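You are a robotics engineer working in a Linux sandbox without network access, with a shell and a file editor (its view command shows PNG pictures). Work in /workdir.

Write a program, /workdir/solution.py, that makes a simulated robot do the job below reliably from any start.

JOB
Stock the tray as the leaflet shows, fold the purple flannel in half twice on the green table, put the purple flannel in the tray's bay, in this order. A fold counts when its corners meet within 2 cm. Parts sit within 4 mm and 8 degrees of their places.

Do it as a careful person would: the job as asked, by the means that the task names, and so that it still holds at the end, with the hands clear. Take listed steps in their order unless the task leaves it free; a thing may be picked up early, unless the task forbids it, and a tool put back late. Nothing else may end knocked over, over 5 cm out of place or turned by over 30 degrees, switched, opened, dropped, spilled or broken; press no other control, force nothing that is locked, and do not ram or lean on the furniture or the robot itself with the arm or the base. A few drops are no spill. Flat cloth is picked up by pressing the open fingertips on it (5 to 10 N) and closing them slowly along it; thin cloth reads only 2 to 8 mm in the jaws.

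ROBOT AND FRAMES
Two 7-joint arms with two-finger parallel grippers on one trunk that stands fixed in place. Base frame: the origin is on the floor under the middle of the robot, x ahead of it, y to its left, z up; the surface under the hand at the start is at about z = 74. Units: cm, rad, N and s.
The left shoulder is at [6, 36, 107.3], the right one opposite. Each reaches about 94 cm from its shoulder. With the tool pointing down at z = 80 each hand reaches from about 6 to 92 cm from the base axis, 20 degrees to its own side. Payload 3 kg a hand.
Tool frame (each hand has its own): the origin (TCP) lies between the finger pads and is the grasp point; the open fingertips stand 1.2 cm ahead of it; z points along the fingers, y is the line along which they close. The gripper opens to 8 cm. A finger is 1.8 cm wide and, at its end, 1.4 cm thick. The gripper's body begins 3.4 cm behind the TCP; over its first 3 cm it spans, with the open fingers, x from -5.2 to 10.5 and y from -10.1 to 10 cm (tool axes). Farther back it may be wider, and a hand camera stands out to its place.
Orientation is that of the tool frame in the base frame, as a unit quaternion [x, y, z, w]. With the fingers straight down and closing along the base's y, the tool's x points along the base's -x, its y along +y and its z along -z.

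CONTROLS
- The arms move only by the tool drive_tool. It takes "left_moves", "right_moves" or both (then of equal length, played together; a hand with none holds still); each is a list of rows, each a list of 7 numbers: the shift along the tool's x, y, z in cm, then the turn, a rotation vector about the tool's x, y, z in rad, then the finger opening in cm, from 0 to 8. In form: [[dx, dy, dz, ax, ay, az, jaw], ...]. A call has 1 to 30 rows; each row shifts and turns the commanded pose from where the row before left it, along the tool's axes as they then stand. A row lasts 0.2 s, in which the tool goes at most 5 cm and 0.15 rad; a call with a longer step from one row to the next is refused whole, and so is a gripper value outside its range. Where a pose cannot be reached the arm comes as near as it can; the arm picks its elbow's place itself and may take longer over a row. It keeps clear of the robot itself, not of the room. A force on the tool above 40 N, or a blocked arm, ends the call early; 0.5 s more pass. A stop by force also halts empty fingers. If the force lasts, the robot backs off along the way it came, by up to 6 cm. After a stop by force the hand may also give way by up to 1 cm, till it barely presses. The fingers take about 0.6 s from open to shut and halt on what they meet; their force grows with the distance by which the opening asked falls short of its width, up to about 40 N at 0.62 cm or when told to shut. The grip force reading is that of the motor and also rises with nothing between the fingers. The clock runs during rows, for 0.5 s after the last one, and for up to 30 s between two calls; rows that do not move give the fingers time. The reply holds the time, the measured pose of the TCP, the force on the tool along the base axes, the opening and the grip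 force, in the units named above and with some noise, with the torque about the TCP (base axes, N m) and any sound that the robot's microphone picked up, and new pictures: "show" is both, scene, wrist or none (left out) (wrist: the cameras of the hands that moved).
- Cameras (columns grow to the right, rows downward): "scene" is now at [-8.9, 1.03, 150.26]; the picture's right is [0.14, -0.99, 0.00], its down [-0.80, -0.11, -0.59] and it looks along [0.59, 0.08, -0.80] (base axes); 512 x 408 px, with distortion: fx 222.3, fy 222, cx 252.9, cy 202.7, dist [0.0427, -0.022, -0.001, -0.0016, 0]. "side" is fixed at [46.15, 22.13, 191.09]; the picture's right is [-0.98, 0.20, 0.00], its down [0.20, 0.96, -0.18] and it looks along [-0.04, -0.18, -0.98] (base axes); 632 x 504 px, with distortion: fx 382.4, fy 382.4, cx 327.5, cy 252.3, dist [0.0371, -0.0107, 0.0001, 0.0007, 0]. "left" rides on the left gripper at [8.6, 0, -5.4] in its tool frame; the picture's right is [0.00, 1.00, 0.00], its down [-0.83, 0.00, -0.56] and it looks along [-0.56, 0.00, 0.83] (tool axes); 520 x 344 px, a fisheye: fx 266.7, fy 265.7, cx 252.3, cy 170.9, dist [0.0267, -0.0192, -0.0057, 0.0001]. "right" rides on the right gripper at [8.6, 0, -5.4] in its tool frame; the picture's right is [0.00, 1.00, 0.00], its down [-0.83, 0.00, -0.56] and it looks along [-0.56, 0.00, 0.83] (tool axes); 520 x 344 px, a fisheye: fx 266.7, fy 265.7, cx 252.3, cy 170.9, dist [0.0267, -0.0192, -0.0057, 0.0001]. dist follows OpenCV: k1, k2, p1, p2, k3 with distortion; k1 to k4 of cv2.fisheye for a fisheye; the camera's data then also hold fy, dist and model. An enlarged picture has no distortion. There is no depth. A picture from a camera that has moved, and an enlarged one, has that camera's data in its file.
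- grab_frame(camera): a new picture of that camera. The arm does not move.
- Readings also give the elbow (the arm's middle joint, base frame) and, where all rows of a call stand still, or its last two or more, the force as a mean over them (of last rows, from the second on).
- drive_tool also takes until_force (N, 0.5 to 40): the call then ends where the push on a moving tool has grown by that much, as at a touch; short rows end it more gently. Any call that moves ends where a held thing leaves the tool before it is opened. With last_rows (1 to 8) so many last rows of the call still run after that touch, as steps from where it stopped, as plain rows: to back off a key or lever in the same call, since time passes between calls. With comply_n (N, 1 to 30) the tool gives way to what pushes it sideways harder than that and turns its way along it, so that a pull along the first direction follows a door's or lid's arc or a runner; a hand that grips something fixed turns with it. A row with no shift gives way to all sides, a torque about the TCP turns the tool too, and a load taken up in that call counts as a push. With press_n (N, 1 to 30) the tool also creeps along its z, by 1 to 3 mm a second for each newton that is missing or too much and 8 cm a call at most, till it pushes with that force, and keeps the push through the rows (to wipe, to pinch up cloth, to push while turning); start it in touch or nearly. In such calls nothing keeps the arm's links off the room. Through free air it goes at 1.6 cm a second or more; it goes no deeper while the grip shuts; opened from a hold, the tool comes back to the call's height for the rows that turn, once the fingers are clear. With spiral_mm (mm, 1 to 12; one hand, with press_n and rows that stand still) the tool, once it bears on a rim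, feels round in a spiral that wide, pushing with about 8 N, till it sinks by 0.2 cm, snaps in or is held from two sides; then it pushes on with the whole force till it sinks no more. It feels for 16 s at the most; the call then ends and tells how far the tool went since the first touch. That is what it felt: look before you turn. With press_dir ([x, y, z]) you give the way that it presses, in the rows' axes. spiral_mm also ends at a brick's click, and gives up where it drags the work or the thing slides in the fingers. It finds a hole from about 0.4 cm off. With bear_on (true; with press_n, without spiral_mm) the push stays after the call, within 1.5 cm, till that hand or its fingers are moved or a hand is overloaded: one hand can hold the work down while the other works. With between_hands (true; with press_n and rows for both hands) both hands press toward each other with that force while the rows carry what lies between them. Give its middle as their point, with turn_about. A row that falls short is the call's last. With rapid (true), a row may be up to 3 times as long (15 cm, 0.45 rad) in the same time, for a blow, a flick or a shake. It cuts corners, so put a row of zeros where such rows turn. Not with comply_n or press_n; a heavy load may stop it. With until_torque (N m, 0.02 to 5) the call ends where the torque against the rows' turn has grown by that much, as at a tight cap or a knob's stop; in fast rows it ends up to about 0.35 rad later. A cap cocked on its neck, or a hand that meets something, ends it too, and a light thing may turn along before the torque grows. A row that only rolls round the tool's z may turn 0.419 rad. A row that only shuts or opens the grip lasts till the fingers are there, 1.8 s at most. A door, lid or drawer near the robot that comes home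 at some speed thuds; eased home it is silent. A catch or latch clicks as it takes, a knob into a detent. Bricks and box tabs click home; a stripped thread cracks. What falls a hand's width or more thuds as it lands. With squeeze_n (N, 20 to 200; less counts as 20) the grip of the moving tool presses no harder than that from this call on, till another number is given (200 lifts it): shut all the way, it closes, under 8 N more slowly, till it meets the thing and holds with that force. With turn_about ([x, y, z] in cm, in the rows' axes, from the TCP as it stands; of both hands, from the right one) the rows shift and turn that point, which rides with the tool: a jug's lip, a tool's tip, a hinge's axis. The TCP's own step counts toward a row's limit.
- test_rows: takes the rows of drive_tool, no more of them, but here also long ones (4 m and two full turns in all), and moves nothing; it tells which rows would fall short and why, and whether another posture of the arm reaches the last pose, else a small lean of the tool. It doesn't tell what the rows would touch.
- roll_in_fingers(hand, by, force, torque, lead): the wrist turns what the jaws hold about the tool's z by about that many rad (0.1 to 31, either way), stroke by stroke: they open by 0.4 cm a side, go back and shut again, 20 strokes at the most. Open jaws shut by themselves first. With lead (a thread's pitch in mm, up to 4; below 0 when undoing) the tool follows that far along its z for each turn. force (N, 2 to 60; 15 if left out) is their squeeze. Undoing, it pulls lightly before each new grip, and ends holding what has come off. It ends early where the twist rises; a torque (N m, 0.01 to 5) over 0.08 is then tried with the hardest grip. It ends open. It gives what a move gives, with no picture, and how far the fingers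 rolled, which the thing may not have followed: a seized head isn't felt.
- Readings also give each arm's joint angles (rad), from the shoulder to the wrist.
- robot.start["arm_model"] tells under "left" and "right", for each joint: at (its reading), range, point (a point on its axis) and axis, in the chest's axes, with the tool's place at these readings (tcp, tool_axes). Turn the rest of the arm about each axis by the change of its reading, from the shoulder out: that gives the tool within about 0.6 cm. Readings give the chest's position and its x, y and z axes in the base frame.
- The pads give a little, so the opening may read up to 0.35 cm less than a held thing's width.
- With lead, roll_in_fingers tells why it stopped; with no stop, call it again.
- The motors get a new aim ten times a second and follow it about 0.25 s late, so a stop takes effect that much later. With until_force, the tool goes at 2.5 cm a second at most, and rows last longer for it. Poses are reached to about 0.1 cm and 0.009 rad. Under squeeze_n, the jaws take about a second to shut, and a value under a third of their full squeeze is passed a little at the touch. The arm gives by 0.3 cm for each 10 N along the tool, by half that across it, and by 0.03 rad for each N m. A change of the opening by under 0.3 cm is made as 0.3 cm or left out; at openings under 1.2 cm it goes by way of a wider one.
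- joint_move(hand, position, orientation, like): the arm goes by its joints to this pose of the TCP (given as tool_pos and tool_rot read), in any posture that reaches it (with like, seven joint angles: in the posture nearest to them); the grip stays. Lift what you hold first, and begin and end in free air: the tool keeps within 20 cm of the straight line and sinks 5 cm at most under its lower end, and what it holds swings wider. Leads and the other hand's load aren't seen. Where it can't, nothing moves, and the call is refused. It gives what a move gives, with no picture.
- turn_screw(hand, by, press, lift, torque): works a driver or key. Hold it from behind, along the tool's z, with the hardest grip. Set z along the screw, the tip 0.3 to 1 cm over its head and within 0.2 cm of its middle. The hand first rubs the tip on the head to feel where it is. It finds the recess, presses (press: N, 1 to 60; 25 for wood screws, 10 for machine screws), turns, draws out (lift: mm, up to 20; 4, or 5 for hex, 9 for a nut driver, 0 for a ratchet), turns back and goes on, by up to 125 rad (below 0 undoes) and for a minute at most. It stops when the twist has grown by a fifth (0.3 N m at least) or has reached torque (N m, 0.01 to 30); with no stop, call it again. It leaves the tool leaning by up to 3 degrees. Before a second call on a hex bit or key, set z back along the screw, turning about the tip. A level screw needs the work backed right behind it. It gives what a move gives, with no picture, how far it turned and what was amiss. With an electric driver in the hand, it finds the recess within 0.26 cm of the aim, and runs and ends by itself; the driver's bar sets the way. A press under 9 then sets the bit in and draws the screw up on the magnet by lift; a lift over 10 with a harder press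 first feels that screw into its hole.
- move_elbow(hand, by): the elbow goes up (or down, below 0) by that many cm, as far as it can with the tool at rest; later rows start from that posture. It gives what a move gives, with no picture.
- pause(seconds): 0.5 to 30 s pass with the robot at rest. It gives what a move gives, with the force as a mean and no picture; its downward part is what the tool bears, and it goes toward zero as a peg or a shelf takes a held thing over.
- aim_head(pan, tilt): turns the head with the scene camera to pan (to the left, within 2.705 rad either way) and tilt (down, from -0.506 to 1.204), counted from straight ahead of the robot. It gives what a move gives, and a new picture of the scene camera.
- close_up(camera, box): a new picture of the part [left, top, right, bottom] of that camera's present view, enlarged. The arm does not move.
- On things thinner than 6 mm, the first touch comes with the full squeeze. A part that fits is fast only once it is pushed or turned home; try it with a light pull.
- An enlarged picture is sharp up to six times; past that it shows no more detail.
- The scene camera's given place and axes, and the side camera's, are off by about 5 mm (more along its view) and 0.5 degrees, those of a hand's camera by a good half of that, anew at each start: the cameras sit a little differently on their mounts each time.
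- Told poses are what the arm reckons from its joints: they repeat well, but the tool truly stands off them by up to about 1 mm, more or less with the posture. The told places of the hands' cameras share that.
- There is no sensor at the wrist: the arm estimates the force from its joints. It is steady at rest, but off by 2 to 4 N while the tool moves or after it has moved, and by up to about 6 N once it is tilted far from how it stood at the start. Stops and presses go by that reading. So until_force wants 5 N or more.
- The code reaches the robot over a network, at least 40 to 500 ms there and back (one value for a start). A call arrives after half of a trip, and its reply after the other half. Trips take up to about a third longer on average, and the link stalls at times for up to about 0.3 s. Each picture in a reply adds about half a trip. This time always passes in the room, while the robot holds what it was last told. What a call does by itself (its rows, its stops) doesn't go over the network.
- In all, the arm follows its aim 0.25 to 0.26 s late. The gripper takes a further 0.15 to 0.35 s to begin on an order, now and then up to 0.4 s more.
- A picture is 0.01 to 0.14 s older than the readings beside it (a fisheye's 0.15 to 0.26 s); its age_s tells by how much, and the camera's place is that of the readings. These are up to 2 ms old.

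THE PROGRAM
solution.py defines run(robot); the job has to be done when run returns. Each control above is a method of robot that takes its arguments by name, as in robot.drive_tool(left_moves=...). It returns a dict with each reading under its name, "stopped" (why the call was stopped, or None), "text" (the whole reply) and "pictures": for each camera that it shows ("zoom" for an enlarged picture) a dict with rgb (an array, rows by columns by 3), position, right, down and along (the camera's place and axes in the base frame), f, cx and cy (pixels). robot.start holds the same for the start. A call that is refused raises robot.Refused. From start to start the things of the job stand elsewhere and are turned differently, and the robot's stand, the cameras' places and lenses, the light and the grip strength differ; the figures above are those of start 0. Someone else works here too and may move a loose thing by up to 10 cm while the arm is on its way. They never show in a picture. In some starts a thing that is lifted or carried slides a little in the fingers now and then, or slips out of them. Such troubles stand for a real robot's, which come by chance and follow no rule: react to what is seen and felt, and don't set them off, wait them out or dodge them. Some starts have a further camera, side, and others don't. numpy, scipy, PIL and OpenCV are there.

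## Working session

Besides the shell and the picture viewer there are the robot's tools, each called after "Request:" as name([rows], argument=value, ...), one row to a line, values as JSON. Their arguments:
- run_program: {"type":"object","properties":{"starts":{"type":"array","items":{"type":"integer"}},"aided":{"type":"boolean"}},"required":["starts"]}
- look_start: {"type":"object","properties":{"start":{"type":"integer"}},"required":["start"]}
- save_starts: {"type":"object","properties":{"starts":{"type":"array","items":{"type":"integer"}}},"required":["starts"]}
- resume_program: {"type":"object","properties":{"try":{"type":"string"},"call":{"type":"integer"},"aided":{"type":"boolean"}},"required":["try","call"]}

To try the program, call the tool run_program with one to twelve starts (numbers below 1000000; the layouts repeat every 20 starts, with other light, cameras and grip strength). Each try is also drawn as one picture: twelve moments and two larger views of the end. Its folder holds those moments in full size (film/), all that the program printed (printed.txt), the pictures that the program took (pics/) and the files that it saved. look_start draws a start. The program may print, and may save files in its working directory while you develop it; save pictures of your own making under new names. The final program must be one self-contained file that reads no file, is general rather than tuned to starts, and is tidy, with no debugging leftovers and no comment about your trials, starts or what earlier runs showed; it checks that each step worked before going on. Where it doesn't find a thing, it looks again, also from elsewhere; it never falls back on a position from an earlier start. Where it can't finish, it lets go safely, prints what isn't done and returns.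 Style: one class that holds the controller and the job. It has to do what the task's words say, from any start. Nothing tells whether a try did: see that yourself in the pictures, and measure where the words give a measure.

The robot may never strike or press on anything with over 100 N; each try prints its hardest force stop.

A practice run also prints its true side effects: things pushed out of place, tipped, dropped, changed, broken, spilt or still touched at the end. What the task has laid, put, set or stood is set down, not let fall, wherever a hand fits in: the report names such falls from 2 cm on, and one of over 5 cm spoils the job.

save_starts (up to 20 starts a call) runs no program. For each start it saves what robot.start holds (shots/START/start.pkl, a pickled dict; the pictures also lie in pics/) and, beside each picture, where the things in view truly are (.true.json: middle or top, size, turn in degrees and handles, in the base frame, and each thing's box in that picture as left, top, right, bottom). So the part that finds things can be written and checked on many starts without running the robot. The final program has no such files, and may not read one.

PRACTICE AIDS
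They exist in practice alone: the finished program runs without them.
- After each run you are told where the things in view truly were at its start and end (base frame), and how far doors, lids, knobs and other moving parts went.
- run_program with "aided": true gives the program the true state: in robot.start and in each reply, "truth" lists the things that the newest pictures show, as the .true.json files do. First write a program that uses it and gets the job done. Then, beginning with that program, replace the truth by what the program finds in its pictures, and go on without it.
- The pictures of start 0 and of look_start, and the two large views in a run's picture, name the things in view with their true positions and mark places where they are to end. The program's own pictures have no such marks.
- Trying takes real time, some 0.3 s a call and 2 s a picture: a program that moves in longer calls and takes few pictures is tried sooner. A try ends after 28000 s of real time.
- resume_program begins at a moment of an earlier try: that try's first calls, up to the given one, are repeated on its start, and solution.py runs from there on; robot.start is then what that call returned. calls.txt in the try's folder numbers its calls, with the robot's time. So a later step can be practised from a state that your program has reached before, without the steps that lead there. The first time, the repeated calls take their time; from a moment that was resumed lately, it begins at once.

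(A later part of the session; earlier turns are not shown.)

```bash
cd /workdir/src; sed -n 268,506p c_job.py
```

```text
                return leaning
        return merit, X

    def seated(self, name, merit, X):
        return merit > 0.65 and apart(X, self.goal(name))[0] < (0.9 if name == 'soap' else 0.6)

    def touches_tray(self, name, X, within=1.0):
        """Whether the part is at a wall of the tray or on its deck."""
        skin = apply(inv(self.tray) @ X, SHAPES[name].skin)
        return norm(skin[:, None, :2] - TRAY_SKIN[:, :2], axis=-1).min() < within

    def sight(self, name, view):
        """Finds the part in a hand's view, where it was or else nearby, and notes its pose."""
        shape, before = SHAPES[name], self.parts.get(name)
        near = view.eye if before is None else apply(before, shape.middle)
        merit, X = (0, None) if before is None else fit_part(view, name, before, self.part_boxes(name))
        if name == 'soap' and 'dish' in self.stocked and norm((near - self.goal(name)[:3, 3])[:2]) < 1.2:
            merit, X = fit_soap_in_dish(view, self.goal(name), self.part_boxes(name))
        seated = self.seated(name, merit, X)
        if before is not None and (merit < 0.85 or UPRIGHT < tilt_of(X) < 80) and not seated:
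            merit, X = max((merit, X), self.match(view, name, near[:2]), key=lambda match: match[0])
        if merit < 0.72 and not seated:
            for xy in filter(self.on_table, colour_spots(view, name, near, (24, 24))):
                merit, X = max((merit, X), self.match(view, name, xy), key=lambda match: match[0])
        if merit < 0.55:
            log('  not seen', name, '%.2f' % merit); dump(self, view, name, X)  #DBG
            return False
        if before is None or norm(apply(X, shape.middle) - near) > 1:
            self.votes.pop(name, None)
        if tilt_of(X) < UPRIGHT and name in BOTTLES:
            X = self.turn_by_label(name, view, standing(X[:2, 3], 0, X[2, 3]))
        elif tilt_of(X) < UPRIGHT and before is not None:
            turn = heading(before[:, 0]) - heading(X[:, 0])
            X = X @ pose(turn=(0, 0, turn if shape.round else 180 * round(turn / 180)))
        self.parts[name] = X
        log('  sight', name, '%.2f' % merit, err(name, X)); dump(self, view, name, X)  #DBG
        return True

    def turn_by_label(self, name, view, X):
        boxes = self.part_boxes(name)
        self.votes[name] = self.votes.get(name, 0) + label_votes(view, X, boxes)
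        turn, doubt = label_turn(self.votes[name])
        X = X @ pose(turn=(0, 0, turn))
        if doubt < 12:
            X = fit_flat([view], part_lines(BOTTLE, True), X, (4, 3, 2), (0.2, 0.2, 1.5), boxes)[0]
        return X

    def sight_neighbours(self, name, view):
        """Finds anew the loose parts that stand close to the given one, or that have been moved there."""
        place = self.parts[name][:3, 3]
        for other in sorted(set(self.parts) - self.stocked - {name}):
            X, shape = self.parts[other], SHAPES[other]
            spots = [(0.78, xy) for xy in colour_spots(view, other, place, (13, 13))[:1]
                     if 3.5 < norm(xy - apply(X, shape.middle)[:2]) < 14]
            if (tilt_of(X) < UPRIGHT and norm(X[:3, 3] - place) < 12
                    and in_sight(view, apply(X, shape.skin), self.part_boxes(other)).mean() > 0.6):
                spots.append((0.72, X[:2, 3]))
            for least, xy in spots:
                merit, found = self.match(view, other, xy)
                if merit > least and tilt_of(found) < UPRIGHT:
                    if apart(X, found)[0] > 1: log('  MOVED', other, '%.2f' % merit, err(other, found))  #DBG
                    self.parts[other] = found

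    def sight_tray(self, view, boxes=()):
        """Fits the tray anew in a hand's view; the parts in it go along."""
        boxes = self.part_boxes() + list(boxes)
        X, support = fit_flat([view], tray_lines, self.tray, (7, 4, 3, 2), (0.3, 0.3, 1), boxes)
        for turns, shifts in ((span(4, 1), level_shifts(2, 0.15)), (span(20, 2), level_shifts(11, 0.4))):
            if support < 0.8:
                poses = [self.tray @ pose(turn=(0, 0, turn)) for turn in turns]
                start = search(view, tray_lines, poses, shifts, 'wood', (0, 0, DECK), boxes)[1]
                found = fit_flat([view], tray_lines, start, (7, 4, 3, 2), boxes=boxes)
                X, support = found if found[1] > support + 0.1 else (X, support)
        log('  tray %.2f' % support, err('tray', X)); dump(self, view, 'tray', X)  #DBG
        if support > 0.63:
            self.move_tray(X)
        return support > 0.63

    def move_tray(self, X):
        for name in self.stocked & set(self.parts):
            self.parts[name] = X @ inv(self.tray) @ self.parts[name]
        self.tray = X

    def calibrate(self, camera, views, free_tray):
        """Fits how the camera truly sits on its mount, from views of the tray."""
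        mount, tray = self.mounts[camera], self.tray
        before = mount.copy()

        def place(x):
            mount[:] = before + x[:6]
            return tray @ pose(at(x[6:], 0), (0, 0, x[8])) if free_tray else tray

        spread = ([0.5] * 6 if camera == 'scene' else [0.3] * 6) + [1, 1, 2] * free_tray
        x, support = fit_edges(views, tray_lines, place, spread, (9, 6, 4, 3, 2, 2), self.part_boxes())
        self.tray = place(x if support > 0.55 else 0 * x)
        for view in views:
            view.eye = camera_frame(view)[0]
        log('calibrate', camera, mount, '%.2f' % support, err('tray', self.tray))  #DBG
        return support > 0.55

    def calibrate_hand(self, hand, target, stations):
        """Views the tray from the stations (yaw, distance, pitch) that the hand can get to."""
        views = []
        for station in stations:
            X = self.viewpoint(apply(self.tray, target), *station)
            if self.strain(hand, X, 8, self.obstacles(), 2) < np.inf and self.travel(hand, X, 8):
                views.append(self.look(hand))
                if hand == 'left' and len(views) == 1:
                    self.tray = search(views[0], tray_lines, [self.tray @ pose(turn=(0, 0, turn))
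                                                              for turn in span(6, 1)], level_shifts(5, 0.25))[1]
        return len(views) > 1 and self.calibrate(hand, views, hand == 'left')

    def calibrate_head(self):
        """Brings the head's camera into line with where the left hand has seen the tray."""
        view = self.look_closer('scene', self.look('scene'), apply(self.tray, TRAY_SKIN * 1.3))
        seen = search(view, tray_lines, [self.tray], level_shifts(4, 0.15))[1]
        right, down = project(view, seen[:3, 3]) - project(view, self.tray[:3, 3])
        self.mounts['scene'][3:5] += np.degrees((-down, right)) / view.picture['f']
        self.calibrate('scene', [view], False)

    # ------------------------------------------------------------ stocking the tray

    def strain(self, hand, X, opening, obstacles, least=0.2):
        """A cost for bringing the hand to X along its fingers: infinite if it doesn't fit or can't reach."""
        reach = min(reach_margin(hand, X), reach_margin(hand, X @ HOVER))
        boxes = hand_boxes(X, opening)
        if reach < 0 or corners_of(boxes)[:, 2].min() < TABLE + 0.1:
            return np.inf
        near = obstacles[norm(obstacles - X[:3, 3], axis=1) < 28]
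        near = np.vstack([near + back * X[:3, 2] for back in (0, 2.5, 5, 7.5)] + [[(0, 0, 0)]])
        room = np.array([box_distance(box, near).min() for box in boxes])
        if room.min() < least:
            return np.inf
        return 1 / room[:6].min() + 0.3 / room[6:].min() + 1 / (reach + 1)

    def goal(self, name):
        """Where the leaflet wants the part; the bottles' labels face the tray's front."""
        if name in BOTTLES:
            return self.tray @ standing(HOLES[self.order.index(name)], 180, FLOOR)
        if name == 'tumbler':
            return self.tray @ standing(TUMBLER_HOLE, 0, FLOOR)
        return self.tray @ standing(RECESS, 0, FLOOR + 0.5 * (name == 'soap'))

    def release_pose(self, name, turn):
        """The part's pose when the jaws open. The hand leans away from the bottles to get the soap low enough."""
        if name == 'soap':
            return self.goal(name) @ pose((0.12, 0.1, 0.42), (SOAP_LEAN, 0, 0)) @ pose(turn=(0, 0, turn))
        return self.goal(name) @ pose(turn=(0, 0, turn))

    def picks(self, name, *without):
        """The grasps that the left hand can make of the part as it rests now, as (cost, grasp), cheapest first."""
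        X, obstacles, picks = self.parts[name], self.obstacles(name, *without), []
        skin, others = apply(X, SHAPES[name].skin[::5]), self.part_boxes(name)[:len(self.parts) - 1]
        for grasp in GRASPS[name]:
            if (tilt_of(X @ grasp.pose) > 140 and (grasp.width > 1 or tilt_of(X) < UPRIGHT)
                    and (abs((X @ grasp.pose)[2, 1]) < 0.09 or not SHAPES[name].round or tilt_of(X) < 45)):
                Y = hand_at(X, grasp)
                cost = self.strain('left', Y, grasp.opening, obstacles) + abs(grasp.pitch) / 60
                cost += 10 * abs((X @ grasp.pose)[2, 1]) + abs(wrist_roll('left', Y) + 20) / 400
                cost += 2 * (grasp.opening < grasp.width + 1) + 5 * hidden(apply(Y, EYE), skin, others).mean()
                picks.append((cost + min(apart(self.tool('left'), Y)[1], 30) / 150, grasp))
        return sorted((pick for pick in picks if pick[0] < np.inf), key=lambda pick: pick[0])

    def plan(self, name, aside):
        """A grasp that takes the part to its place or else to a spare spot, where it can be gripped anew.

        aside is None, or the place that the part only has to be taken away from.
        """
        picks, options = self.picks(name), []
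        finals = [pick for pick in picks if pick[1].final and aside is None and tilt_of(self.parts[name]) < UPRIGHT]
        turns = range(0, 360, 30) if name == 'tumbler' else (0,) if name in BOTTLES else (0, 180)
        obstacles = self.obstacles(name)
        for (cost, grasp), turn in itertools.product(finals[:4 if name == 'tumbler' else None], turns):
            end = self.release_pose(name, turn) @ grasp.pose
            yaw = abs(yaw_and_lean(inv(self.tray) @ end)[0])
            # A label that is seen from a little to the side shows one of its edges sharply.
            off = abs(yaw - 35) + 50 * (yaw < 20) if name in BOTTLES else yaw if name == 'tumbler' else 0
            if off < 90:
                cost += self.strain('left', end, grasp.width + 1, obstacles, 0.1) + off / 50
                options.append(SimpleNamespace(cost=cost, grasp=grasp, turn=turn, spot=None))
        if all(option.cost == np.inf for option in options):
            for cost, grasp in picks[:8]:
                cost_there, spot = self.spare_pose(name, grasp, aside)
                options.append(SimpleNamespace(cost=cost + cost_there, grasp=grasp, turn=None, spot=spot))
        return min((option for option in options if option.cost < np.inf), key=lambda option: option.cost, default=None)

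    def spare_pose(self, name, grasp, aside=None):
        """The cost and the pose for standing the part on a free spot or, failing that, for laying it there."""
        shape, obstacles, options = SHAPES[name], self.obstacles(name), [(np.inf, None)]
        attitudes = [(0, np.eye(4))]
        if shape.round:
            attitudes.append((20, resting_poses(shape, (0, 0), 0, True)[0]))
        elif name == 'soap':
            attitudes += [(2, pose((0, 0, 0.9), (lean, 0, 0))) for lean in (-35, 35)]
        spots = [(0, apply(self.tray, at(BAY, FLOOR)))] + [(1, spot) for spot in self.spare_spots]
        spots = [(off_bay, spot) for off_bay, spot in spots if norm(obstacles[:, :2] - spot[:2], axis=1).min() > 7
                 and (aside is None or norm(spot - aside) > 17)]
        for (off_bay, spot), (price, attitude), yaw in itertools.product(spots[:8], attitudes, range(0, 360, 30)):
            X, way = standing(spot, yaw, spot[2]) @ attitude, heading(spot - SHOULDERS['left'])
            if tilt_of(X) > 80:
                cost = 5 * (not off_bay) + abs(wrap(heading(-X[:2, 2]) - way)) / 45
            else:
                cost = off_bay + abs(wrap(yaw_and_lean(X @ grasp.pose)[0] - way)) / 90
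            cost += max(abs(wrist_roll('left', X @ grasp.pose) - MID_ROLL['left']) - 100, 0) / 3
            if price + cost < options[-1][0] and tilt_of(X @ grasp.pose) > 95:
                cost += price + self.strain('left', X @ grasp.pose, grasp.width + 1.5, obstacles, 0.5)
                if tilt_of(X) > 80:
                    cost += min(self.strain('left', X @ RAISING_GRASP, grasp.opening, obstacles, 0.8), 15)
                options += [(cost, X)] * int(cost < options[-1][0])
        return options[-1]

    def search_for(self, name):
        """Looks for a missing part with the head, then with the left hand from above the table."""
        self.survey_parts()
        for x, y in itertools.product((-16, 4), (28, 6, -16, -38)):
            if name not in self.parts:
                self.sight(name, self.look_down('left', self.tray[:3, 3] + (x, y, 0), 34))
        return name in self.parts

    def approach(self, name, aside):
        """Hovers over the part and looks until its pose holds still; returns the plan for it."""
        turns = [-50, 0]
        for attempt in range(8):
            if name not in self.parts and not self.search_for(name):
                return None
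            if name in BOTTLES and name not in self.votes and tilt_of(self.parts[name]) < UPRIGHT:
                place = self.parts[name][:3, 3]
                self.parts[name] = standing(place, heading(SHOULDERS['left'] - place), place[2])
            before, plan = self.parts[name], self.plan(name, aside)
            if plan is not None:
                log('  plan', 'cost %.1f pitch %d' % (plan.cost, plan.grasp.pitch), 'yaw %.0f' % yaw_and_lean(before @ plan.grasp.pose)[0], 'spot %s tilt %.0f' % (plan.spot[:3, 3], tilt_of(plan.spot)) if plan.spot is not None else 'place yaw %.0f' % yaw_and_lean(self.release_pose(name, plan.turn) @ plan.grasp.pose)[0])  #DBG
                self.travel('left', hand_at(before, plan.grasp) @ HOVER, plan.grasp.opening)
                view = self.look('left')
            elif turns:
                log('  no plan')  #DBG
                view = self.look_down('left', apply(before, SHAPES[name].middle), 26, turns.pop())
            else:
                return None
            if not self.sight(name, view):
```

```bash
cd /workdir/src; cat d_cloth.py e_main.py
```

```text
    # ------------------------------------------------------------ handling the flannel

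    def see_flannel(self, hand):
        """The flannel's whole outline, seen from above by the hand; the head looks for it when it is lost."""
        for attempt in range(6):
            if self.flannel is None:
                self.survey()
                outline = flannel_outline(self.scene)
                self.flannel = self.tray[:2, 3] + (0, -55) if outline is None else outline.middle
            view = self.look_down(hand, at(self.flannel, TABLE), 44 if self.folds else 53, above=5)
            outline = flannel_outline(view)
            cloth(self, view, 'see')  #DBG
            self.flannel = None if outline is None else outline.middle
            if outline is not None and outline.seen.mean() > 0.97 - 0.06 * attempt:
                self.raise_elbow(hand)
                return outline
        raise LookupError('the flannel was not found')

    def holds_flannel(self, *hands):
        return all(self.gap(hand) > 0.12 for hand in hands)

    def stand_by(self):
        """Brings the left hand beside the tray, out of the right one's way, its arm stretched and its elbow up."""
        if apart(self.tool('left'), WAITING)[0] > 2:
            self.travel('left', WAITING, 8)
        self.raise_elbow('left')

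    def hover_over(self, hand, tip, inward, yaw, layers):
        """Brings the open hand over the place of a pinch; returns its view and the outline in it."""
        there = self.travel(hand, raised(pinch_pose(tip, inward, yaw, layers), 9), PINCHES[layers][1])
        view = self.look(hand)
        cloth(self, view, 'hover', centre=tip); log('    joints', hand, self.reading[hand + '_joint angles'])  #DBG
        return view, flannel_outline(view, TABLE + 0.3 * layers ** 0.5) if there else None

    def aim_at_corner(self, hand, corner, yaw):
        """A pinch of the corner as the hand sees it from close by, or None if it isn't there."""
        view, outline = self.hover_over(hand, corner.tip, corner.inward, yaw, 1)
        if outline is None:
            return None
        for near in sorted(outline_corners(outline), key=lambda near: near.flaw):
            if norm(near.tip - corner.tip) < 3 and near.inward @ corner.inward > 0.8:
                return SimpleNamespace(tip=near.tip, inward=near.inward, yaw=yaw, view=view)
        offsets = outline.points - corner.tip
        offset = offsets[(offsets @ corner.inward + 99 * (~outline.seen | (norm(offsets, axis=1) > 6))).argmin()]
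        if norm(offset) < 3.5 and abs(offset @ corner.inward) < 1.5:
            return SimpleNamespace(tip=corner.tip + offset, inward=corner.inward, yaw=yaw, view=view)
        return None

    def room_to_pinch(self, X, opening):
        """Whether nothing but the flannel lies under the hand or between its fingers."""
        obstacles = self.obstacles()
        obstacles = np.vstack([at(obstacles, TABLE + 1)[obstacles[:, 2] < TABLE + 3], obstacles])
        return all(box_distance(box, obstacles).min() > 0.3 for gap in (opening, 1) for box in hand_boxes(X, gap))

    def pinch(self, aims, layers, skim=0.0):
        """Presses the fingers on the flannel's rim and shuts them slowly, the inner one staying where it is.

        With skim they stay that much higher, so as to take only the uppermost layer.
        """
        opening = PINCHES[layers][1]
        poses = {hand: raised(pinch_pose(aim.tip, aim.inward, aim.yaw, layers), skim + FLOOR * self.over_tray(aim.tip))
                 for hand, aim in aims.items()}
        if not (all(self.room_to_pinch(X, opening) for X in poses.values())
                and self.drive({hand: [(raised(X, 2), opening)] for hand, X in poses.items()}, step=3, rest=2)):
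            return False
        if any(flannel_moved(aim.view, self.look(hand), aim.tip) for hand, aim in aims.items()):
            return False
        self.drive({hand: [(X, opening)] for hand, X in poses.items()}, step=0.7)
        log('    press', *[self.reading[hand + '_ft_force'][2] for hand in aims], *['z%.2f' % (self.tool(hand)[2, 3] - TABLE) for hand in aims])  #DBG
        poses = {hand: self.tool(hand) if self.reading[hand + '_ft_force'][2] > 9.5 else X for hand, X in poses.items()}
        scoop = layers == 4 and not any(self.over_tray(aim.tip) for aim in aims.values())
        self.drive({hand: [(closing_pose(X, aims[hand].inward, layers, part, scoop), opening * (1 - part))
                           for part in np.linspace(0, 1, 11 if scoop else 9)[1:]] for hand, X in poses.items()}, rest=3)
        log('    pinch', layers, *[self.gap(hand) for hand in aims], *[self.reading[hand + '_ft_force'][2] for hand in aims], *['z%.2f' % (self.tool(hand)[2, 3] - TABLE) for hand in aims])  #DBG
        if self.holds_flannel(*aims):
            return True
        self.release({hand: aim.inward for hand, aim in aims.items()}, opening)
        return False

    def release(self, inwards, opening, still=1.0, rise=0.0):
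        """Cracks the jaws, opens them slowly with the inner finger about still so that the rim unrolls, and lifts."""
        crack = max(self.gap(hand) for hand in inwards) + 0.9
        self.drive({hand: [(self.tool(hand), crack)] * 3 for hand in inwards})
        paths = {}
        for hand, inward in inwards.items():
            steps = [(pose(at(-inward * still * (opening - crack) / 2, rise) * part) @ self.tool(hand),
                      crack + (opening - crack) * part) for part in np.minimum(np.arange(1, 9) / 6, 1)]
            paths[hand] = steps + [(raised(steps[-1][0], 9), opening)]
        self.drive(paths, step=3)

    def drag_target(self, tip, inward):
        """A free place far out from a point of the rim, to which the right hand can draw it, and its worth."""
        lane = max(self.front + 21, 55)
        places = grid(lane + span(6, 3), np.arange(self.right + 8, self.tray_side() - 9)).reshape(-1, 2)
        worth = np.minimum(norm(places - tip, axis=1), 48) * (1.2 - unit(places - tip) @ inward)
        worth -= 100 * (norm(places - SHOULDERS['right'][:2], axis=1) > 76) + 0.8 * abs(places[:, 0] - lane)
        return places[worth.argmax()], worth.max()

    def tray_side(self):
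        """The y of the tray's right side."""
        return apply(self.tray, TRAY_SKIN)[:, 1].min()

    def over_tray(self, xy):
        return bool((abs(apply(inv(self.tray), at(xy, 0))[:2]) < (11, 18)).all())

    def drag_path(self, corner, target):
        """The way of a dragged corner, which starts outward, and the turn of the flannel that trails behind it."""
        bend = np.clip(corner.tip - 9 * corner.inward, (self.front + 9, self.right + 6), (np.inf, self.tray_side() - 9))
        start, tail = corner.tip + 3 * corner.inward, corner.tip + 22 * corner.inward
        path = [(1 - t) ** 2 * start + 2 * t * (1 - t) * bend + t ** 2 * target for t in np.linspace(0, 1, 13)]
        for point in path:
            tail = point + 19 * unit(tail - point)
        return path, wrap(heading(tail - target) - heading(corner.inward))

    def drag(self, corner, target, lift=False, skim=0.0):
        """Draws a corner along the table, which rolls out what is folded under. A lift lets layers fall apart."""
        path, shoulder = self.drag_path(corner, target)[0], SHOULDERS['right'][:2]
        turn = wrap(heading(path[-2] - target) - heading(corner.inward))
        swing = turn - heading(target - shoulder) + heading(corner.tip - shoulder)
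        yaw = heading(corner.tip - shoulder) + MID_ROLL['right'] - np.clip(swing, -90, 90) / 2
        aim = self.aim_at_corner('right', corner, yaw)
        self.dragged = corner
        if aim is None or not self.pinch({'right': aim}, 1, skim):
            return
        start, turn = self.tool('right'), turn - swing + np.clip(swing, -90, 90)
        poses = [within_reach('right', at(point, TABLE + (3 if i < 12 else 2.4)),
                              yaw_and_lean(start)[0] + turn * min(i / 8, 1))
                 for i, point in enumerate([start[:2, 3]] + path[1:])]
        if lift or corner.tip[1] > self.tray_side():
            poses[:9] = map(raised, poses[:1] * 2 + poses[2:9], (8, 36, 33, 28, 23, 18, 13, 8, 4))
        log('  drag', corner.tip, 'flaw %.1f' % corner.flaw, 'to', target, 'turn %.0f' % turn, 'LIFT' * bool(lift), 'SKIM %.1f' % skim if skim else '')  #DBG
        self.move('right', poses, step=2.5)
        inward = self.tool('right')[:2, 1] * np.sign(start[:2, 1] @ aim.inward)
        self.dragged = SimpleNamespace(tip=self.tool('right')[:2, 3] - 3.5 * inward, inward=inward)
        self.flannel = self.tool('right')[:2, 3] + 15 * unit(path[-2] - target)
        self.release({'right': inward}, 4.5)

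    def can_drag(self, corner):
        X = pinch_pose(corner.tip, corner.inward, 45, 1)
        return self.strain('right', X, 4.5, self.obstacles(), 0.5) < np.inf and self.room_to_pinch(X, 4.5)

    def edge_pinches(self, edge, obstacles):
        """For each hand its end of the edge and its yaw there, or None if the two hands don't get at the ends."""
        ends = dict(zip(('right', 'left'), sorted(edge, key=lambda corner: corner.tip[1])))
        across = heading(ends['right'].tip - ends['left'].tip)
        yaws = {'left': across, 'right': across + 180}
        poses = {hand: pinch_pose(end.tip, end.inward, yaws[hand], 1) for hand, end in ends.items()}
        if side_by_side(poses) and all(end.tip[0] > self.front + 1.5 and self.strain(
                hand, poses[hand], 4.5, obstacles, 0.6) < np.inf for hand, end in ends.items()):
            return {hand: (ends[hand], yaws[hand]) for hand in ends}
        return None

    def take_edge(self, pinches, skim):
        """Pinches both ends of an edge; tells whether both hands hold."""
        aims = {}
        for hand, (corner, yaw) in pinches.items():
            aims[hand] = self.aim_at_corner(hand, corner, yaw)
            if aims[hand] is None:
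                return False
        return self.pinch(aims, 1, skim)

    def bringing_drag(self, outline, edges):
        """The corner and the target of the drag after which both hands most surely get at one of the edges."""
        obstacles, best = self.obstacles(), (0.0, None)
        targets = grid(np.arange(max(self.front + 9, 37), max(self.front + 26, 63), 2.5),
                       self.tray_side() - np.arange(8, 18, 3)).reshape(-1, 2)
        for rank, edge in enumerate(edges):
            for corner, target in itertools.product(filter(self.can_drag, edge), targets):
                turn, merit = self.drag_path(corner, target)[1], -0.5 * (corner is edge[1]) - 0.2 * rank
                for error in (-12, 0, 12):
                    X = standing(target, turn + error, 0) @ standing(-corner.tip - 2.6 * corner.inward, 0, 0)
                    moved = [SimpleNamespace(tip=X[:2, :2] @ end.tip + X[:2, 3], inward=X[:2, :2] @ end.inward)
                             for end in edge]
                    x, y, _ = apply(X, at(outline.points, 0)).T
                    merit += (x.min() > self.front - 6 and y.max() < self.tray_side() - 2
                              and self.edge_pinches(moved, obstacles) is not None)
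                merit -= (abs(turn) / 200 + 3 * (unit(target - corner.tip) @ corner.inward > 0.45)
                          + max(20 - norm(target - corner.tip), 0) / 10)
                best = max(best, (merit, (corner, target)), key=lambda option: option[0])
        log('  bring merit %.1f' % best[0])  #DBG
        return best[1]

    def spread_step(self, outline):
        """Folds the flannel if it lies flat, lays it out by an edge if it lies mostly open, and else drags it."""
        corners = outline_corners(outline)
        edges = flannel_edges(outline, corners) if outline.area > 0.45 * SIDE ** 2 else []
        flat = len(edges) == 4 and outline.area > 0.935 * SIDE ** 2
        self.idle = self.idle + 1 if outline.area < self.area + 45 else 0
        smooth, self.laid, self.area = flat or self.laid and outline.area > 0.7 * SIDE ** 2, False, outline.area
        for edge in sorted(edges, key=lambda edge: smooth and edge[0].inward[0] + edge[1].inward[0] < 0):
            pinches = self.edge_pinches(edge, self.obstacles())
            if pinches and ((self.idle + 1) % (8 if flat else 4) or self.brought):
                self.brought = False
                doubled = outline.area < 0.58 * SIDE ** 2 and len(edges) > 1
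                return self.take_edge(pinches, 0.85 * doubled) and self.lay_out(smooth)

        def promise(corner):
            again = norm(corner.tip - self.dragged.tip) < 4
            same_way = abs(corner.inward @ self.dragged.inward) * (self.idle > 0 and not flat)
            sides = sum(end is corner for edge in edges for end in edge)
            return (self.drag_target(corner.tip, corner.inward)[1] / 25 - corner.flaw - 3 * again - 4 * same_way
                    + 2.2 * sides + self.random.random() * (1 + self.idle / 2))

        self.stand_by()
        bringing = None if self.brought or self.idle % 4 == 3 else self.bringing_drag(outline, edges)
        self.brought = bringing is not None
        if self.brought:
            return self.drag(*bringing)
        lift = self.idle % 4 > (1 if outline.area < 0.55 * SIDE ** 2 else 2) and outline.area < 0.7 * SIDE ** 2
        skim = self.random.choice((0.85, 0.85 if outline.area > 0.33 * SIDE ** 2 else 1.8))
        skim *= lift and (self.idle % 4 == 2 or outline.area < 0.58 * SIDE ** 2)
        ranked = sorted(corners + outline_flanks(outline), key=promise, reverse=True)
        for corner in filter(self.can_drag, list(self.random.permutation(corners)) * bool(skim) + ranked):
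            return self.drag(corner, self.drag_target(corner.tip, corner.inward)[0], lift, skim)

    def carry_edge(self, stages, **options):
        """Moves both hands through stages (middle, yaw of the fold, span, turn of the jaws toward the diagonals)."""
        paths = {hand: [(within_reach(hand, middle + at(side * width / 2 * bearing(yaw + 90), 0),
                                      yaw - side * (90 + turn)), 0.0) for middle, yaw, width, turn in stages]
                 for hand, side in (('left', 1), ('right', -1))}
        return self.drive(paths, **options) and self.holds_flannel('left', 'right')

    def lay_out(self, fold):
        """Lifts the flannel by the two held corners, lays it flat away from the robot and, if asked, folds it back."""
        near, y = max(self.front + 5, 37), self.tray_side() - 5 - SIDE / 2
        left, right = self.tool('left')[:3, 3], self.tool('right')[:3, 3]
        middle, yaw, width = (left + right) / 2, heading(left - right) - 90, norm(left - right)
        turn = wrap(yaw - 90 - yaw_and_lean(self.tool('left'))[0])
        fold = bool(fold and turn > 0)
        top = at(np.maximum((middle[:2] + self.flannel) / 2, (near + 3, -np.inf)), TABLE + 32)
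        hang = np.array([near - 6.5, y, TABLE + 32])
        rising = [(middle + 6 * UP, yaw, width, turn)]
        rising += [(middle + 6 * UP + (top - middle - 6 * UP) * t, yaw * (1 - t / 2), SPAN, turn * (1 - t))
< truncated 4 characters >               for t in (0.25, 0.5, 0.75, 1)]
        rising += [(top + (hang - top) * t, yaw * (1 - t) / 2, SPAN, 0) for t in (0.5, 1)]
        obstacles = self.obstacles()
        laying = [(np.array([near + x, y, TABLE + z]), 0, SPAN, 0)
                  for x, z in ((-6.5, 29.7), (-0.5, 27), (3.5, 24.5), (13.5, 15),
                               (19, 10), (22, 7.3), (24.5, 5), (27.5, 3.5))
                  if x < 15 or self.strain('left', within_reach('left', (near + x, y + SPAN / 2, TABLE + z), -90),
                                           0, obstacles, 1) < np.inf]
        arc = [(np.array([near + x, y, TABLE + z]), 0, SPAN, turn) for x, z, turn in
               ((24.5, 7, 0), (20, 9, 10), (15, 8.5, 30), (10, 7, 45)) if near + x < laying[-1][0][0]]
        self.flannel = np.array([near + 12, y])
        if not (self.carry_edge(rising, step=2.5, rest=8) and self.carry_edge(laying + arc * fold, step=1.8, rest=2)):
            return self.abandon('left', 'right')
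        tips = fold and self.lying_corners({'left': (near, y + SIDE / 2), 'right': (near, y - SIDE / 2)})
        if not tips:
            log('  LAY FLAT', fold)  #DBG
            self.laid = self.carry_edge(arc[::-1] * fold + [laying[-1][:3] + (-45,)], step=1.8, rest=2) and not fold
            return self.release({'left': bearing(-135), 'right': bearing(135)}, 4.5)
        self.finish_fold(tips)

    def finish_fold(self, tips):
        """Lays the two held corners on the two that lie at tips."""
        for back, height in ((2, 2.2), (0, 0)):
            across = unit(tips['left'] - tips['right'])
            along = across[::-1] * (1, -1)
            end = at((tips['left'] + tips['right']) / 2 + (2.05 + back) * along + 0.9 * across, TABLE + 2.8 + height)
            if not self.carry_edge([(end, heading(along) + 1, SPAN + 0.7, 45)], step=1.5, rest=2):
                return self.abandon('left', 'right')
            for hand, side in (('left', 1), ('right', -1)) if back else ():
                view = self.look(hand)
                tip = fit_corner(flannel_outline(view), tips[hand], (along, -side * across), (5, 5))
                log('    servo', hand, None if tip is None else tip - tips[hand]); cloth(self, view, 'servo', centre=tips[hand], marks=[] if tip is None else [tip])  #DBG
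                tips[hand] = tips[hand] if tip is None else tip
        log('    end', end, tips)  #DBG
        self.release({'left': unit(along - across), 'right': unit(along + across)}, 5)
        self.folds, self.fold_yaw, self.flannel = 1, heading(along), end[:2] + 4.5 * along
        self.o = None  #DBG

    def lying_corners(self, expected):
        """The two corners on the table, if they lie flat, a side apart and with no strip folded under."""
        tips = {}
        for hand, place in expected.items():
            view = self.look(hand)
            cloth(self, view, 'lying', centre=np.array(place))  #DBG
            outline = flannel_outline(view)
            corners = [corner for corner in (outline_corners(outline) if outline else [])
                       if corner.flaw < 2.8 and norm(corner.tip - place) < 7 and corner.inward[0] > 0.3]
            if not corners:
                return None
            tips[hand] = min(corners, key=lambda corner: corner.flaw).tip
        short = np.mean([tips[hand][0] - place[0] for hand, place in expected.items()])
        log('    short %.1f' % short)  #DBG
        if abs(norm(tips['left'] - tips['right']) - SIDE) < 1.6 and short < 1.3 + 0.3 * self.doubts:
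            return tips
        self.doubts += 1
        return None

    def abandon(self, *hands):
        """Lays what the hands still hold on the table, drawing it out as it sinks, and lets go."""
        log('  ABANDON', [self.gap(hand) for hand in hands])  #DBG
        holding = [hand for hand in hands if self.holds_flannel(hand)]
        for hand in set(hands) - set(holding):
            self.park(hand)
        if holding:
            middle = np.mean([self.tool(hand)[:3, 3] for hand in holding], axis=0)
            end = np.array([self.front + 22, self.tray_side() - (22 if len(holding) > 1 else 8), TABLE + 3])
            if holding == ['right']:
                end[1] = self.right + 20
            self.drive({hand: [(within_reach(hand, self.tool(hand)[:3, 3] + end - middle,
                                             yaw_and_lean(self.tool(hand))[0]), 0.0)] for hand in holding}, step=2)
            self.release({hand: np.zeros(2) for hand in holding}, 4.5)
        self.folds, self.flannel = 0, None

    def second_fold(self, box):
        """Takes the right end of the folded flannel by its middle and lays it on the left end."""
        along, across = box.axes
        if TRUTH: C = np.array(TRUTH['purple flannel']['own_corners']); o = np.argsort(C[:, 1]); a, b = o[2:]; c = (2 * b - a) % 4; d = (2 * a - b) % 4; self.o = np.array([a, b, c, d] if C[b, 2] - C[a, 2] + C[c, 2] - C[d, 2] > 0 else [b, a, d, c])  #DBG
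        first, last = (box.middle - box.size[0] / 2 * along + side * box.size[1] / 2 * across for side in (-1, 1))
        yaw = heading(along)
        view, outline = self.hover_over('right', first + SIDE / 4 * along, across, yaw, 2)
        first = fit_corner(outline, first, (along, across), (12, 6))
        if first is None:
            return
        aim = SimpleNamespace(tip=first + SIDE / 4 * along, inward=across, yaw=yaw, view=view)
        if not self.pinch({'right': aim}, 2):
            return
        start = self.tool('right')[:2, 3]
        end = last + (SIDE / 4 + 0.05) * along - 3.5 * across
        poses = [hand_pose(at(start + (end - start) * (1 - np.cos(np.pi * t)) / 2,
                              TABLE + 2.3 + 1.5 * t + 7 * np.sin(np.pi * t)), yaw, (7 - 26 * t) * across)
                 for t in np.linspace(0, 1, 13)[1:]]
        if self.move('right', poses[:-1], step=2, rest=2):
            view = self.look('right')
            found = fit_corner(flannel_outline(view, TABLE + 0.4), last, (along, -across), (8, 5))
            log('    servo', None if found is None else found - last); cloth(self, view, 'servo2', centre=last, marks=[] if found is None else [found])  #DBG
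            shift = np.zeros(2) if found is None else found - last
            if self.move('right', [pose(at(shift, 0)) @ poses[-1]], step=1.5, rest=2):
                self.folds, self.flannel = 2, box.middle + SIDE / 4 * across
                log('    end', self.tool('right')[:3, 3], 'first', first, 'last', last + shift)  #DBG
        self.release({'right': -across}, 6, rise=1.0)

    def wipe_to(self, box, place):
        """Presses the right hand's open fingertips on the packet and slides and turns it along the table."""
        self.stand_by()
        turn = wrap(heading(place[:, 0]) - heading(box.axes[0]))
        yaw = heading(box.middle - SHOULDERS['right'][:2]) + MID_ROLL['right'] - turn / 2
        X = hand_pose(at(box.middle, TABLE + 3.2), yaw)
        if self.travel('right', raised(X, 5), 6):
            base = self.reading['right_ft_force'][2]  #DBG
            self.move('right', [X], step=1.5, until_force=8)
            self.move('right', [self.tool('right')], rest=6, press_n=6)
            z = min(self.tool('right')[2, 3], TABLE + 3)
            log('  WIPE z%.2f' % (self.tool('right')[2, 3] - TABLE), base, self.reading['right_ft_force'], 'turn %.0f' % turn, place[:2, 3])  #DBG
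            self.move('right', [hand_pose(at(box.middle + (place[:2, 3] - box.middle) * t, z), yaw + turn * t)
                                for t in np.linspace(0, 1, 7)], step=1, rest=2)
            log('    wiped', self.reading['right_ft_force'])  #DBG
            self.fold_yaw, self.flannel = heading(place[:, 0]), place[:2, 3]
        self.move('right', [raised(self.tool('right'), 9)])

    def put_in_bay(self, box):
        """Takes the packet by the middle of its last crease, draws it over the wall and lays it in the bay."""
        along, across = box.axes
        tip = box.middle - box.size[1] / 2 * across
        self.park('right')
        self.sight_tray(self.look_down('left', self.tray[:3, 3], 32))
        view, outline = self.hover_over('left', tip, across, 0, 4)
        offset = outline and side_offset(outline, tip - 6 * along, along, across, 12, 2.2)
        log('    crease', offset)  #DBG
        if offset is None or not self.pinch(
                {'left': SimpleNamespace(tip=tip + offset * across, inward=across, view=view, yaw=0)}, 4):
            return
        start = self.tool('left')
        x, y, _ = apply(inv(self.tray), start[:3, 3])
        rise = np.clip(-13 - y, -5, 2.5)
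        poses = [within_reach('left', apply(self.tray, place), heading(self.tray[:, 0]), -lean * self.tray[:2, 1])
                 for *place, lean in ((x, y + rise / 2, 6.5, 6), (0, y + rise, 9, 0), (0, -13, 9, 0),
                                      (0, -9.4, 6.8, 0), (0, -6.5, 5, 0))]
        self.layers('shut')  #DBG
        if self.move('left', [raised(start, 1)] + poses, step=1.3, rest=2):
            self.layers('down')  #DBG
            self.fold_yaw, self.flannel = heading(-self.tray[:, 0]), apply(self.tray, at(BAY, 0))[:2]
            return self.release({'left': -self.tray[:2, 1]}, 7.8, still=0.3, rise=1.2)
        self.abandon('left')
        self.folds = 2

    def beyond_bay(self, outline):
        """How far the outline stands out over the bay's walls."""
        return abs(apply(inv(self.tray), at(outline.points, 0))[:, :2] - BAY).max() - 10.2

    def store_step(self, box):
        """Brings the packet beside the bay, with its last crease toward it, and from there into it."""
        beside = self.tray @ standing((0, -35.5), 180, 0)
        far, angle = apart(standing(box.middle, heading(box.axes[0])), beside)
        if far < 1.8 and angle < 8 or self.over_tray(box.middle + 6 * self.tray[:2, 1]):
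            self.carries += 1
            self.put_in_bay(box)
        else:
            self.wipe_to(box, beside)

    def stroke(self, place, shift):
        """Draws the left hand's shut fingertips lightly over the packet, which takes the upper layers along."""
        X = hand_pose(at(place - shift / 2, PACKET_TOP + 0.75), heading(self.tray[:, 0]) - 25)
        log('  STROKE', shift.round(1).tolist())  #DBG
        if self.travel('left', raised(X, 4), 0) and self.move('left', [X], step=1, rest=2):
            log('    press', self.reading['left_ft_force'])  #DBG
            self.move('left', [pose(at(shift, 0)) @ X], step=0.5, rest=2)
        self.move('left', [raised(self.tool('left'), 8)], step=2)

    def square_up(self, box):
        """Strokes the upper layers, which carrying draws back, over the lowest; tells whether the corners meet."""
        along, across = box.axes
        corner, aim = box.middle + SIDE / 4 * (across - along), None
        post = within_reach('left', at(corner + 1.4 * along, TABLE + 14.2), heading(-along))
        for strokes in range(STROKES + 1):
            self.travel('left', post, 0)
            view = self.look('left')
            corners = packet_corners(view, heading(along))
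            self.layers('mid', view); log('    est', corners and (apply(inv(self.tray), at(corners[0], 0))[:2], corners[1] - corners[0]))  #DBG
            if corners is None:
                return False
            top, low = corners
            aim = low - 0.55 * across if aim is None else aim
            error = box.axes @ (aim - top) * (0 if strokes else 0.7, 1)
            if norm(error) < 0.75 or strokes == STROKES:
                return norm(error) < 1.3
            self.stroke(aim + 5.5 * along - 5 * across, (error / 0.9 + 0.35 * unit(error)) @ box.axes)

    def fold_and_store(self):
        """Looks at the flannel and takes the next step that its state calls for, until it lies folded in the bay."""
        self.survey()
        self.spoil = SPOIL[int(self.scene.rgb.sum()) % len(SPOIL)]  #DBG
        self.calibrate_hand('right', (-3, -9, DECK), ((55, 22, 0), (20, 24, 0), (90, 32, 0), (60, 36, -12)))
        for _ in range(ROUNDS):
            hand = 'left' if self.folds == 2 and apart(self.tool('right'), PARKED['right'])[0] < 2 else 'right'
            if hand == 'right':
                self.stand_by()
            outline = self.see_flannel(hand)
            box, beyond = flannel_box(outline, self.fold_yaw), self.beyond_bay(outline)
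            log('state', self.folds, 't', self.reading['t'], 'area %.0f' % outline.area, box.size, 'fill %.2f' % box.fill, 'beyond %.1f' % beyond, apply(inv(self.tray), at(box.middle, 0))[:2], '%.0f' % heading(box.axes[0]))  #DBG
            slack = 2.7 if self.carries else 1.1
            if self.folds and (abs(box.size - (SIDE / 2 + 0.4, SIDE / self.folds + 0.9)).max() > slack
                               or 1 - box.fill > 0.065 * slack):
                self.folds, self.idle, self.carries = 0, 1, 0
            if self.folds and self.folds == self.spoil: log('SPOIL', self.folds); self.folds, self.idle, self.spoil = 0, 1, 0  #DBG
            if self.folds == 0:
                self.spread_step(outline)
            elif self.folds == 1:
                self.second_fold(box)
            elif beyond > min(0.4 + 0.5 * self.carries, 2.5):
                self.store_step(box)
            elif self.square_up(box):
                return True
            else:
                self.folds, self.idle, self.carries = 0, 1, 0
        return False

    # ------------------------------------------------------------ the whole job

    def clear_hands(self):
        """Lowers whatever a hand still holds until it bears, lets go of it, and parks both arms."""
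        for hand in SHOULDERS:
            if self.jaw[hand] == 0 and self.gap(hand) > 0.12:
                self.lower(hand)
                self.grip(hand, min(self.gap(hand) + 2, 8))
                self.move(hand, [raised(self.tool(hand), 10)], step=2.5)
        self.park()

    def do(self):
        stored = False
        try:
            self.set_up()
            self.stock_tray()
            self.check_tray()
            self.stock_tray()
            self.park(); self.look('scene'); final(self)  #DBG
            stored = self.fold_and_store()
            self.park('right')
            self.check_tray()
        except (LookupError, self.robot.Refused) as trouble:
            import traceback; log(traceback.format_exc()[-900:])  #DBG
            print('Stopped:', trouble)
        self.clear_hands()
        cloth(self, self.look('scene'), 'end'); final(self); log('END', stored, len(self.stocked), 't', self.reading['t'])  #DBG
        missing = [f'the {name} bottle' if name in BOTTLES else f'the {name}' for name in SHAPES
                   if name not in self.stocked] + ['the folded flannel'] * (not stored)
        print('Not in its place: ' + ', '.join(missing) if missing else 'The tray is stocked and holds the folded flannel.')


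def run(robot):
    WelcomeTrayJob(robot).do()
```

```bash
cd /workdir; ls runs | tail -14; grep -n -E "^(soap|dish|tumbler|black|green|blue|white|[a-z]+) t |check|sight soap|down|no plan|slide|not seen" runs/045_start195/printed.txt | head -90; cat src/z_debug.py; cat src/dv.py
```

```text
044_start182
044_start184
045_start186
045_start187
045_start188
045_start189
045_start190
045_start191
045_start192
045_start193
045_start195
045_start197
045_start198
045_start199


import pickle, os
np.set_printoptions(precision=2, suppress=True, linewidth=200)
LOG = open('log.txt', 'w'); TRUTH = {}; COUNT = [0]
NM = {'yellow': 'little yellow bottle', 'black': 'little black bottle', 'pink': 'little pink bottle', 'green': 'little green bottle', 'tumbler': 'blue tumbler', 'dish': 'soap dish', 'soap': 'guest soap', 'tray': 'welcome tray', 'cloth': 'purple flannel'}
def log(*a): print(*a, file=LOG, flush=True)
def note(job, reply):
    for t in reply.get('truth', []): TRUTH[t['name']] = t
def err(name, X):
    t = TRUTH.get(NM[name])
    if t is None or X is None: return '' if X is None else 'at %s' % X[:3, 3]
    m = apply(X, (0, 0, 1.4) if name == 'tray' else SHAPES[name].middle)
    a = heading(X[:, 0]) - t['yaw'] + (90 if name in BOTTLES else -90)
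    return 'E%s y%.0f t%.0f/%d' % (m - t['centre'], 0 if name == 'tumbler' else wrap(a, 0, 360 if name in BOTTLES else 180), tilt_of(X), t['tilt'])
def dev(A, B):
    D = A @ inv(B); return '%s%s' % (D[:3, 3], np.degrees(Rotation.from_matrix(D[:3, :3]).as_rotvec()).round(0))
def dump(job, view, name, X, **more):
    COUNT[0] += 1; pic = dict(view.picture); pic['rgb'] = cv2.imencode('.png', view.rgb)[1]
    log('      #%d' % COUNT[0]) if False else None
    pickle.dump(dict(picture=pic, mount=view.mount.copy(), boxes=view.boxes, name=name, X=X, parts=dict(job.parts), tray=job.tray, tool={h: job.tool(h) for h in SHOULDERS}, truth=dict(TRUTH), line=LOG.tell(), **more), open('d%03d.pkl' % COUNT[0], 'wb'))
def final(job):
    tr = TRUTH.get('welcome tray')
    if tr is None: return
    X = standing(tr['centre'], tr['yaw'] + 90)
    for n in SHAPES:
        t = TRUTH[NM[n]]; g = X @ inv(job.tray) @ job.goal(n)
        log('FINAL', n, apply(inv(g), t['centre']) - SHAPES[n].middle, 'yaw', t['yaw'] - tr['yaw'], 'tilt', t['tilt'])
_run = run
def run(robot):
    import traceback
    try: _run(robot)
    except Exception:
        log(traceback.format_exc()[-900:]); print('EXC')
SPOIL = (0,); CAP = [840]
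def cloth(job, view, tag, **more):
    t = TRUTH.get('purple flannel'); s = ''
    if t:
        C = np.array(t['own_corners']); s = 'open %s own %s' % (t.get('lies_open'), C.tolist())
        if tag == 'see' and job.folds:
            D = norm(C[:, None, :2] - C[None, :, :2], axis=-1)
            s += ' GAP %.2f' % (D.max() if job.folds == 2 else np.sort(D, axis=1)[:, 1].max())
    log('  ' + tag, s); dump(job, view, 'cloth', None, **more)
def layers(self, tag, view=None):
    if 'truth' not in self.robot.start and view is None: return
    view = view or self.look('left'); s = ''; C = G = None
    if 'purple flannel' in TRUTH:
        C = np.array(TRUTH['purple flannel']['own_corners'])
        if getattr(self, 'o', None) is None:
            k = C[:, 2].argmin(); w = 1 if C[(k + 1) % 4, 2] < C[k - 1, 2] else -1
            self.o = (k + w * np.arange(4)) % 4
        C = apply(inv(self.tray), C[self.o]); G = norm(C[:, None, :2] - C[None, :, :2], axis=-1).max()
        s = 'G%.2f %s %s' % (G, C[0].round(1).tolist(), (C[1:] - C[0]).round(1).tolist())
    log('  @%-6s' % tag, s.replace(', ', ','))
    if tag not in ('shut', 'down'): dump(self, view, 'cloth', None, tag=tag, order=getattr(self, 'o', None))
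    return G, C
WelcomeTrayJob.layers = layerscat: src/dv.py: No such file or directory
```

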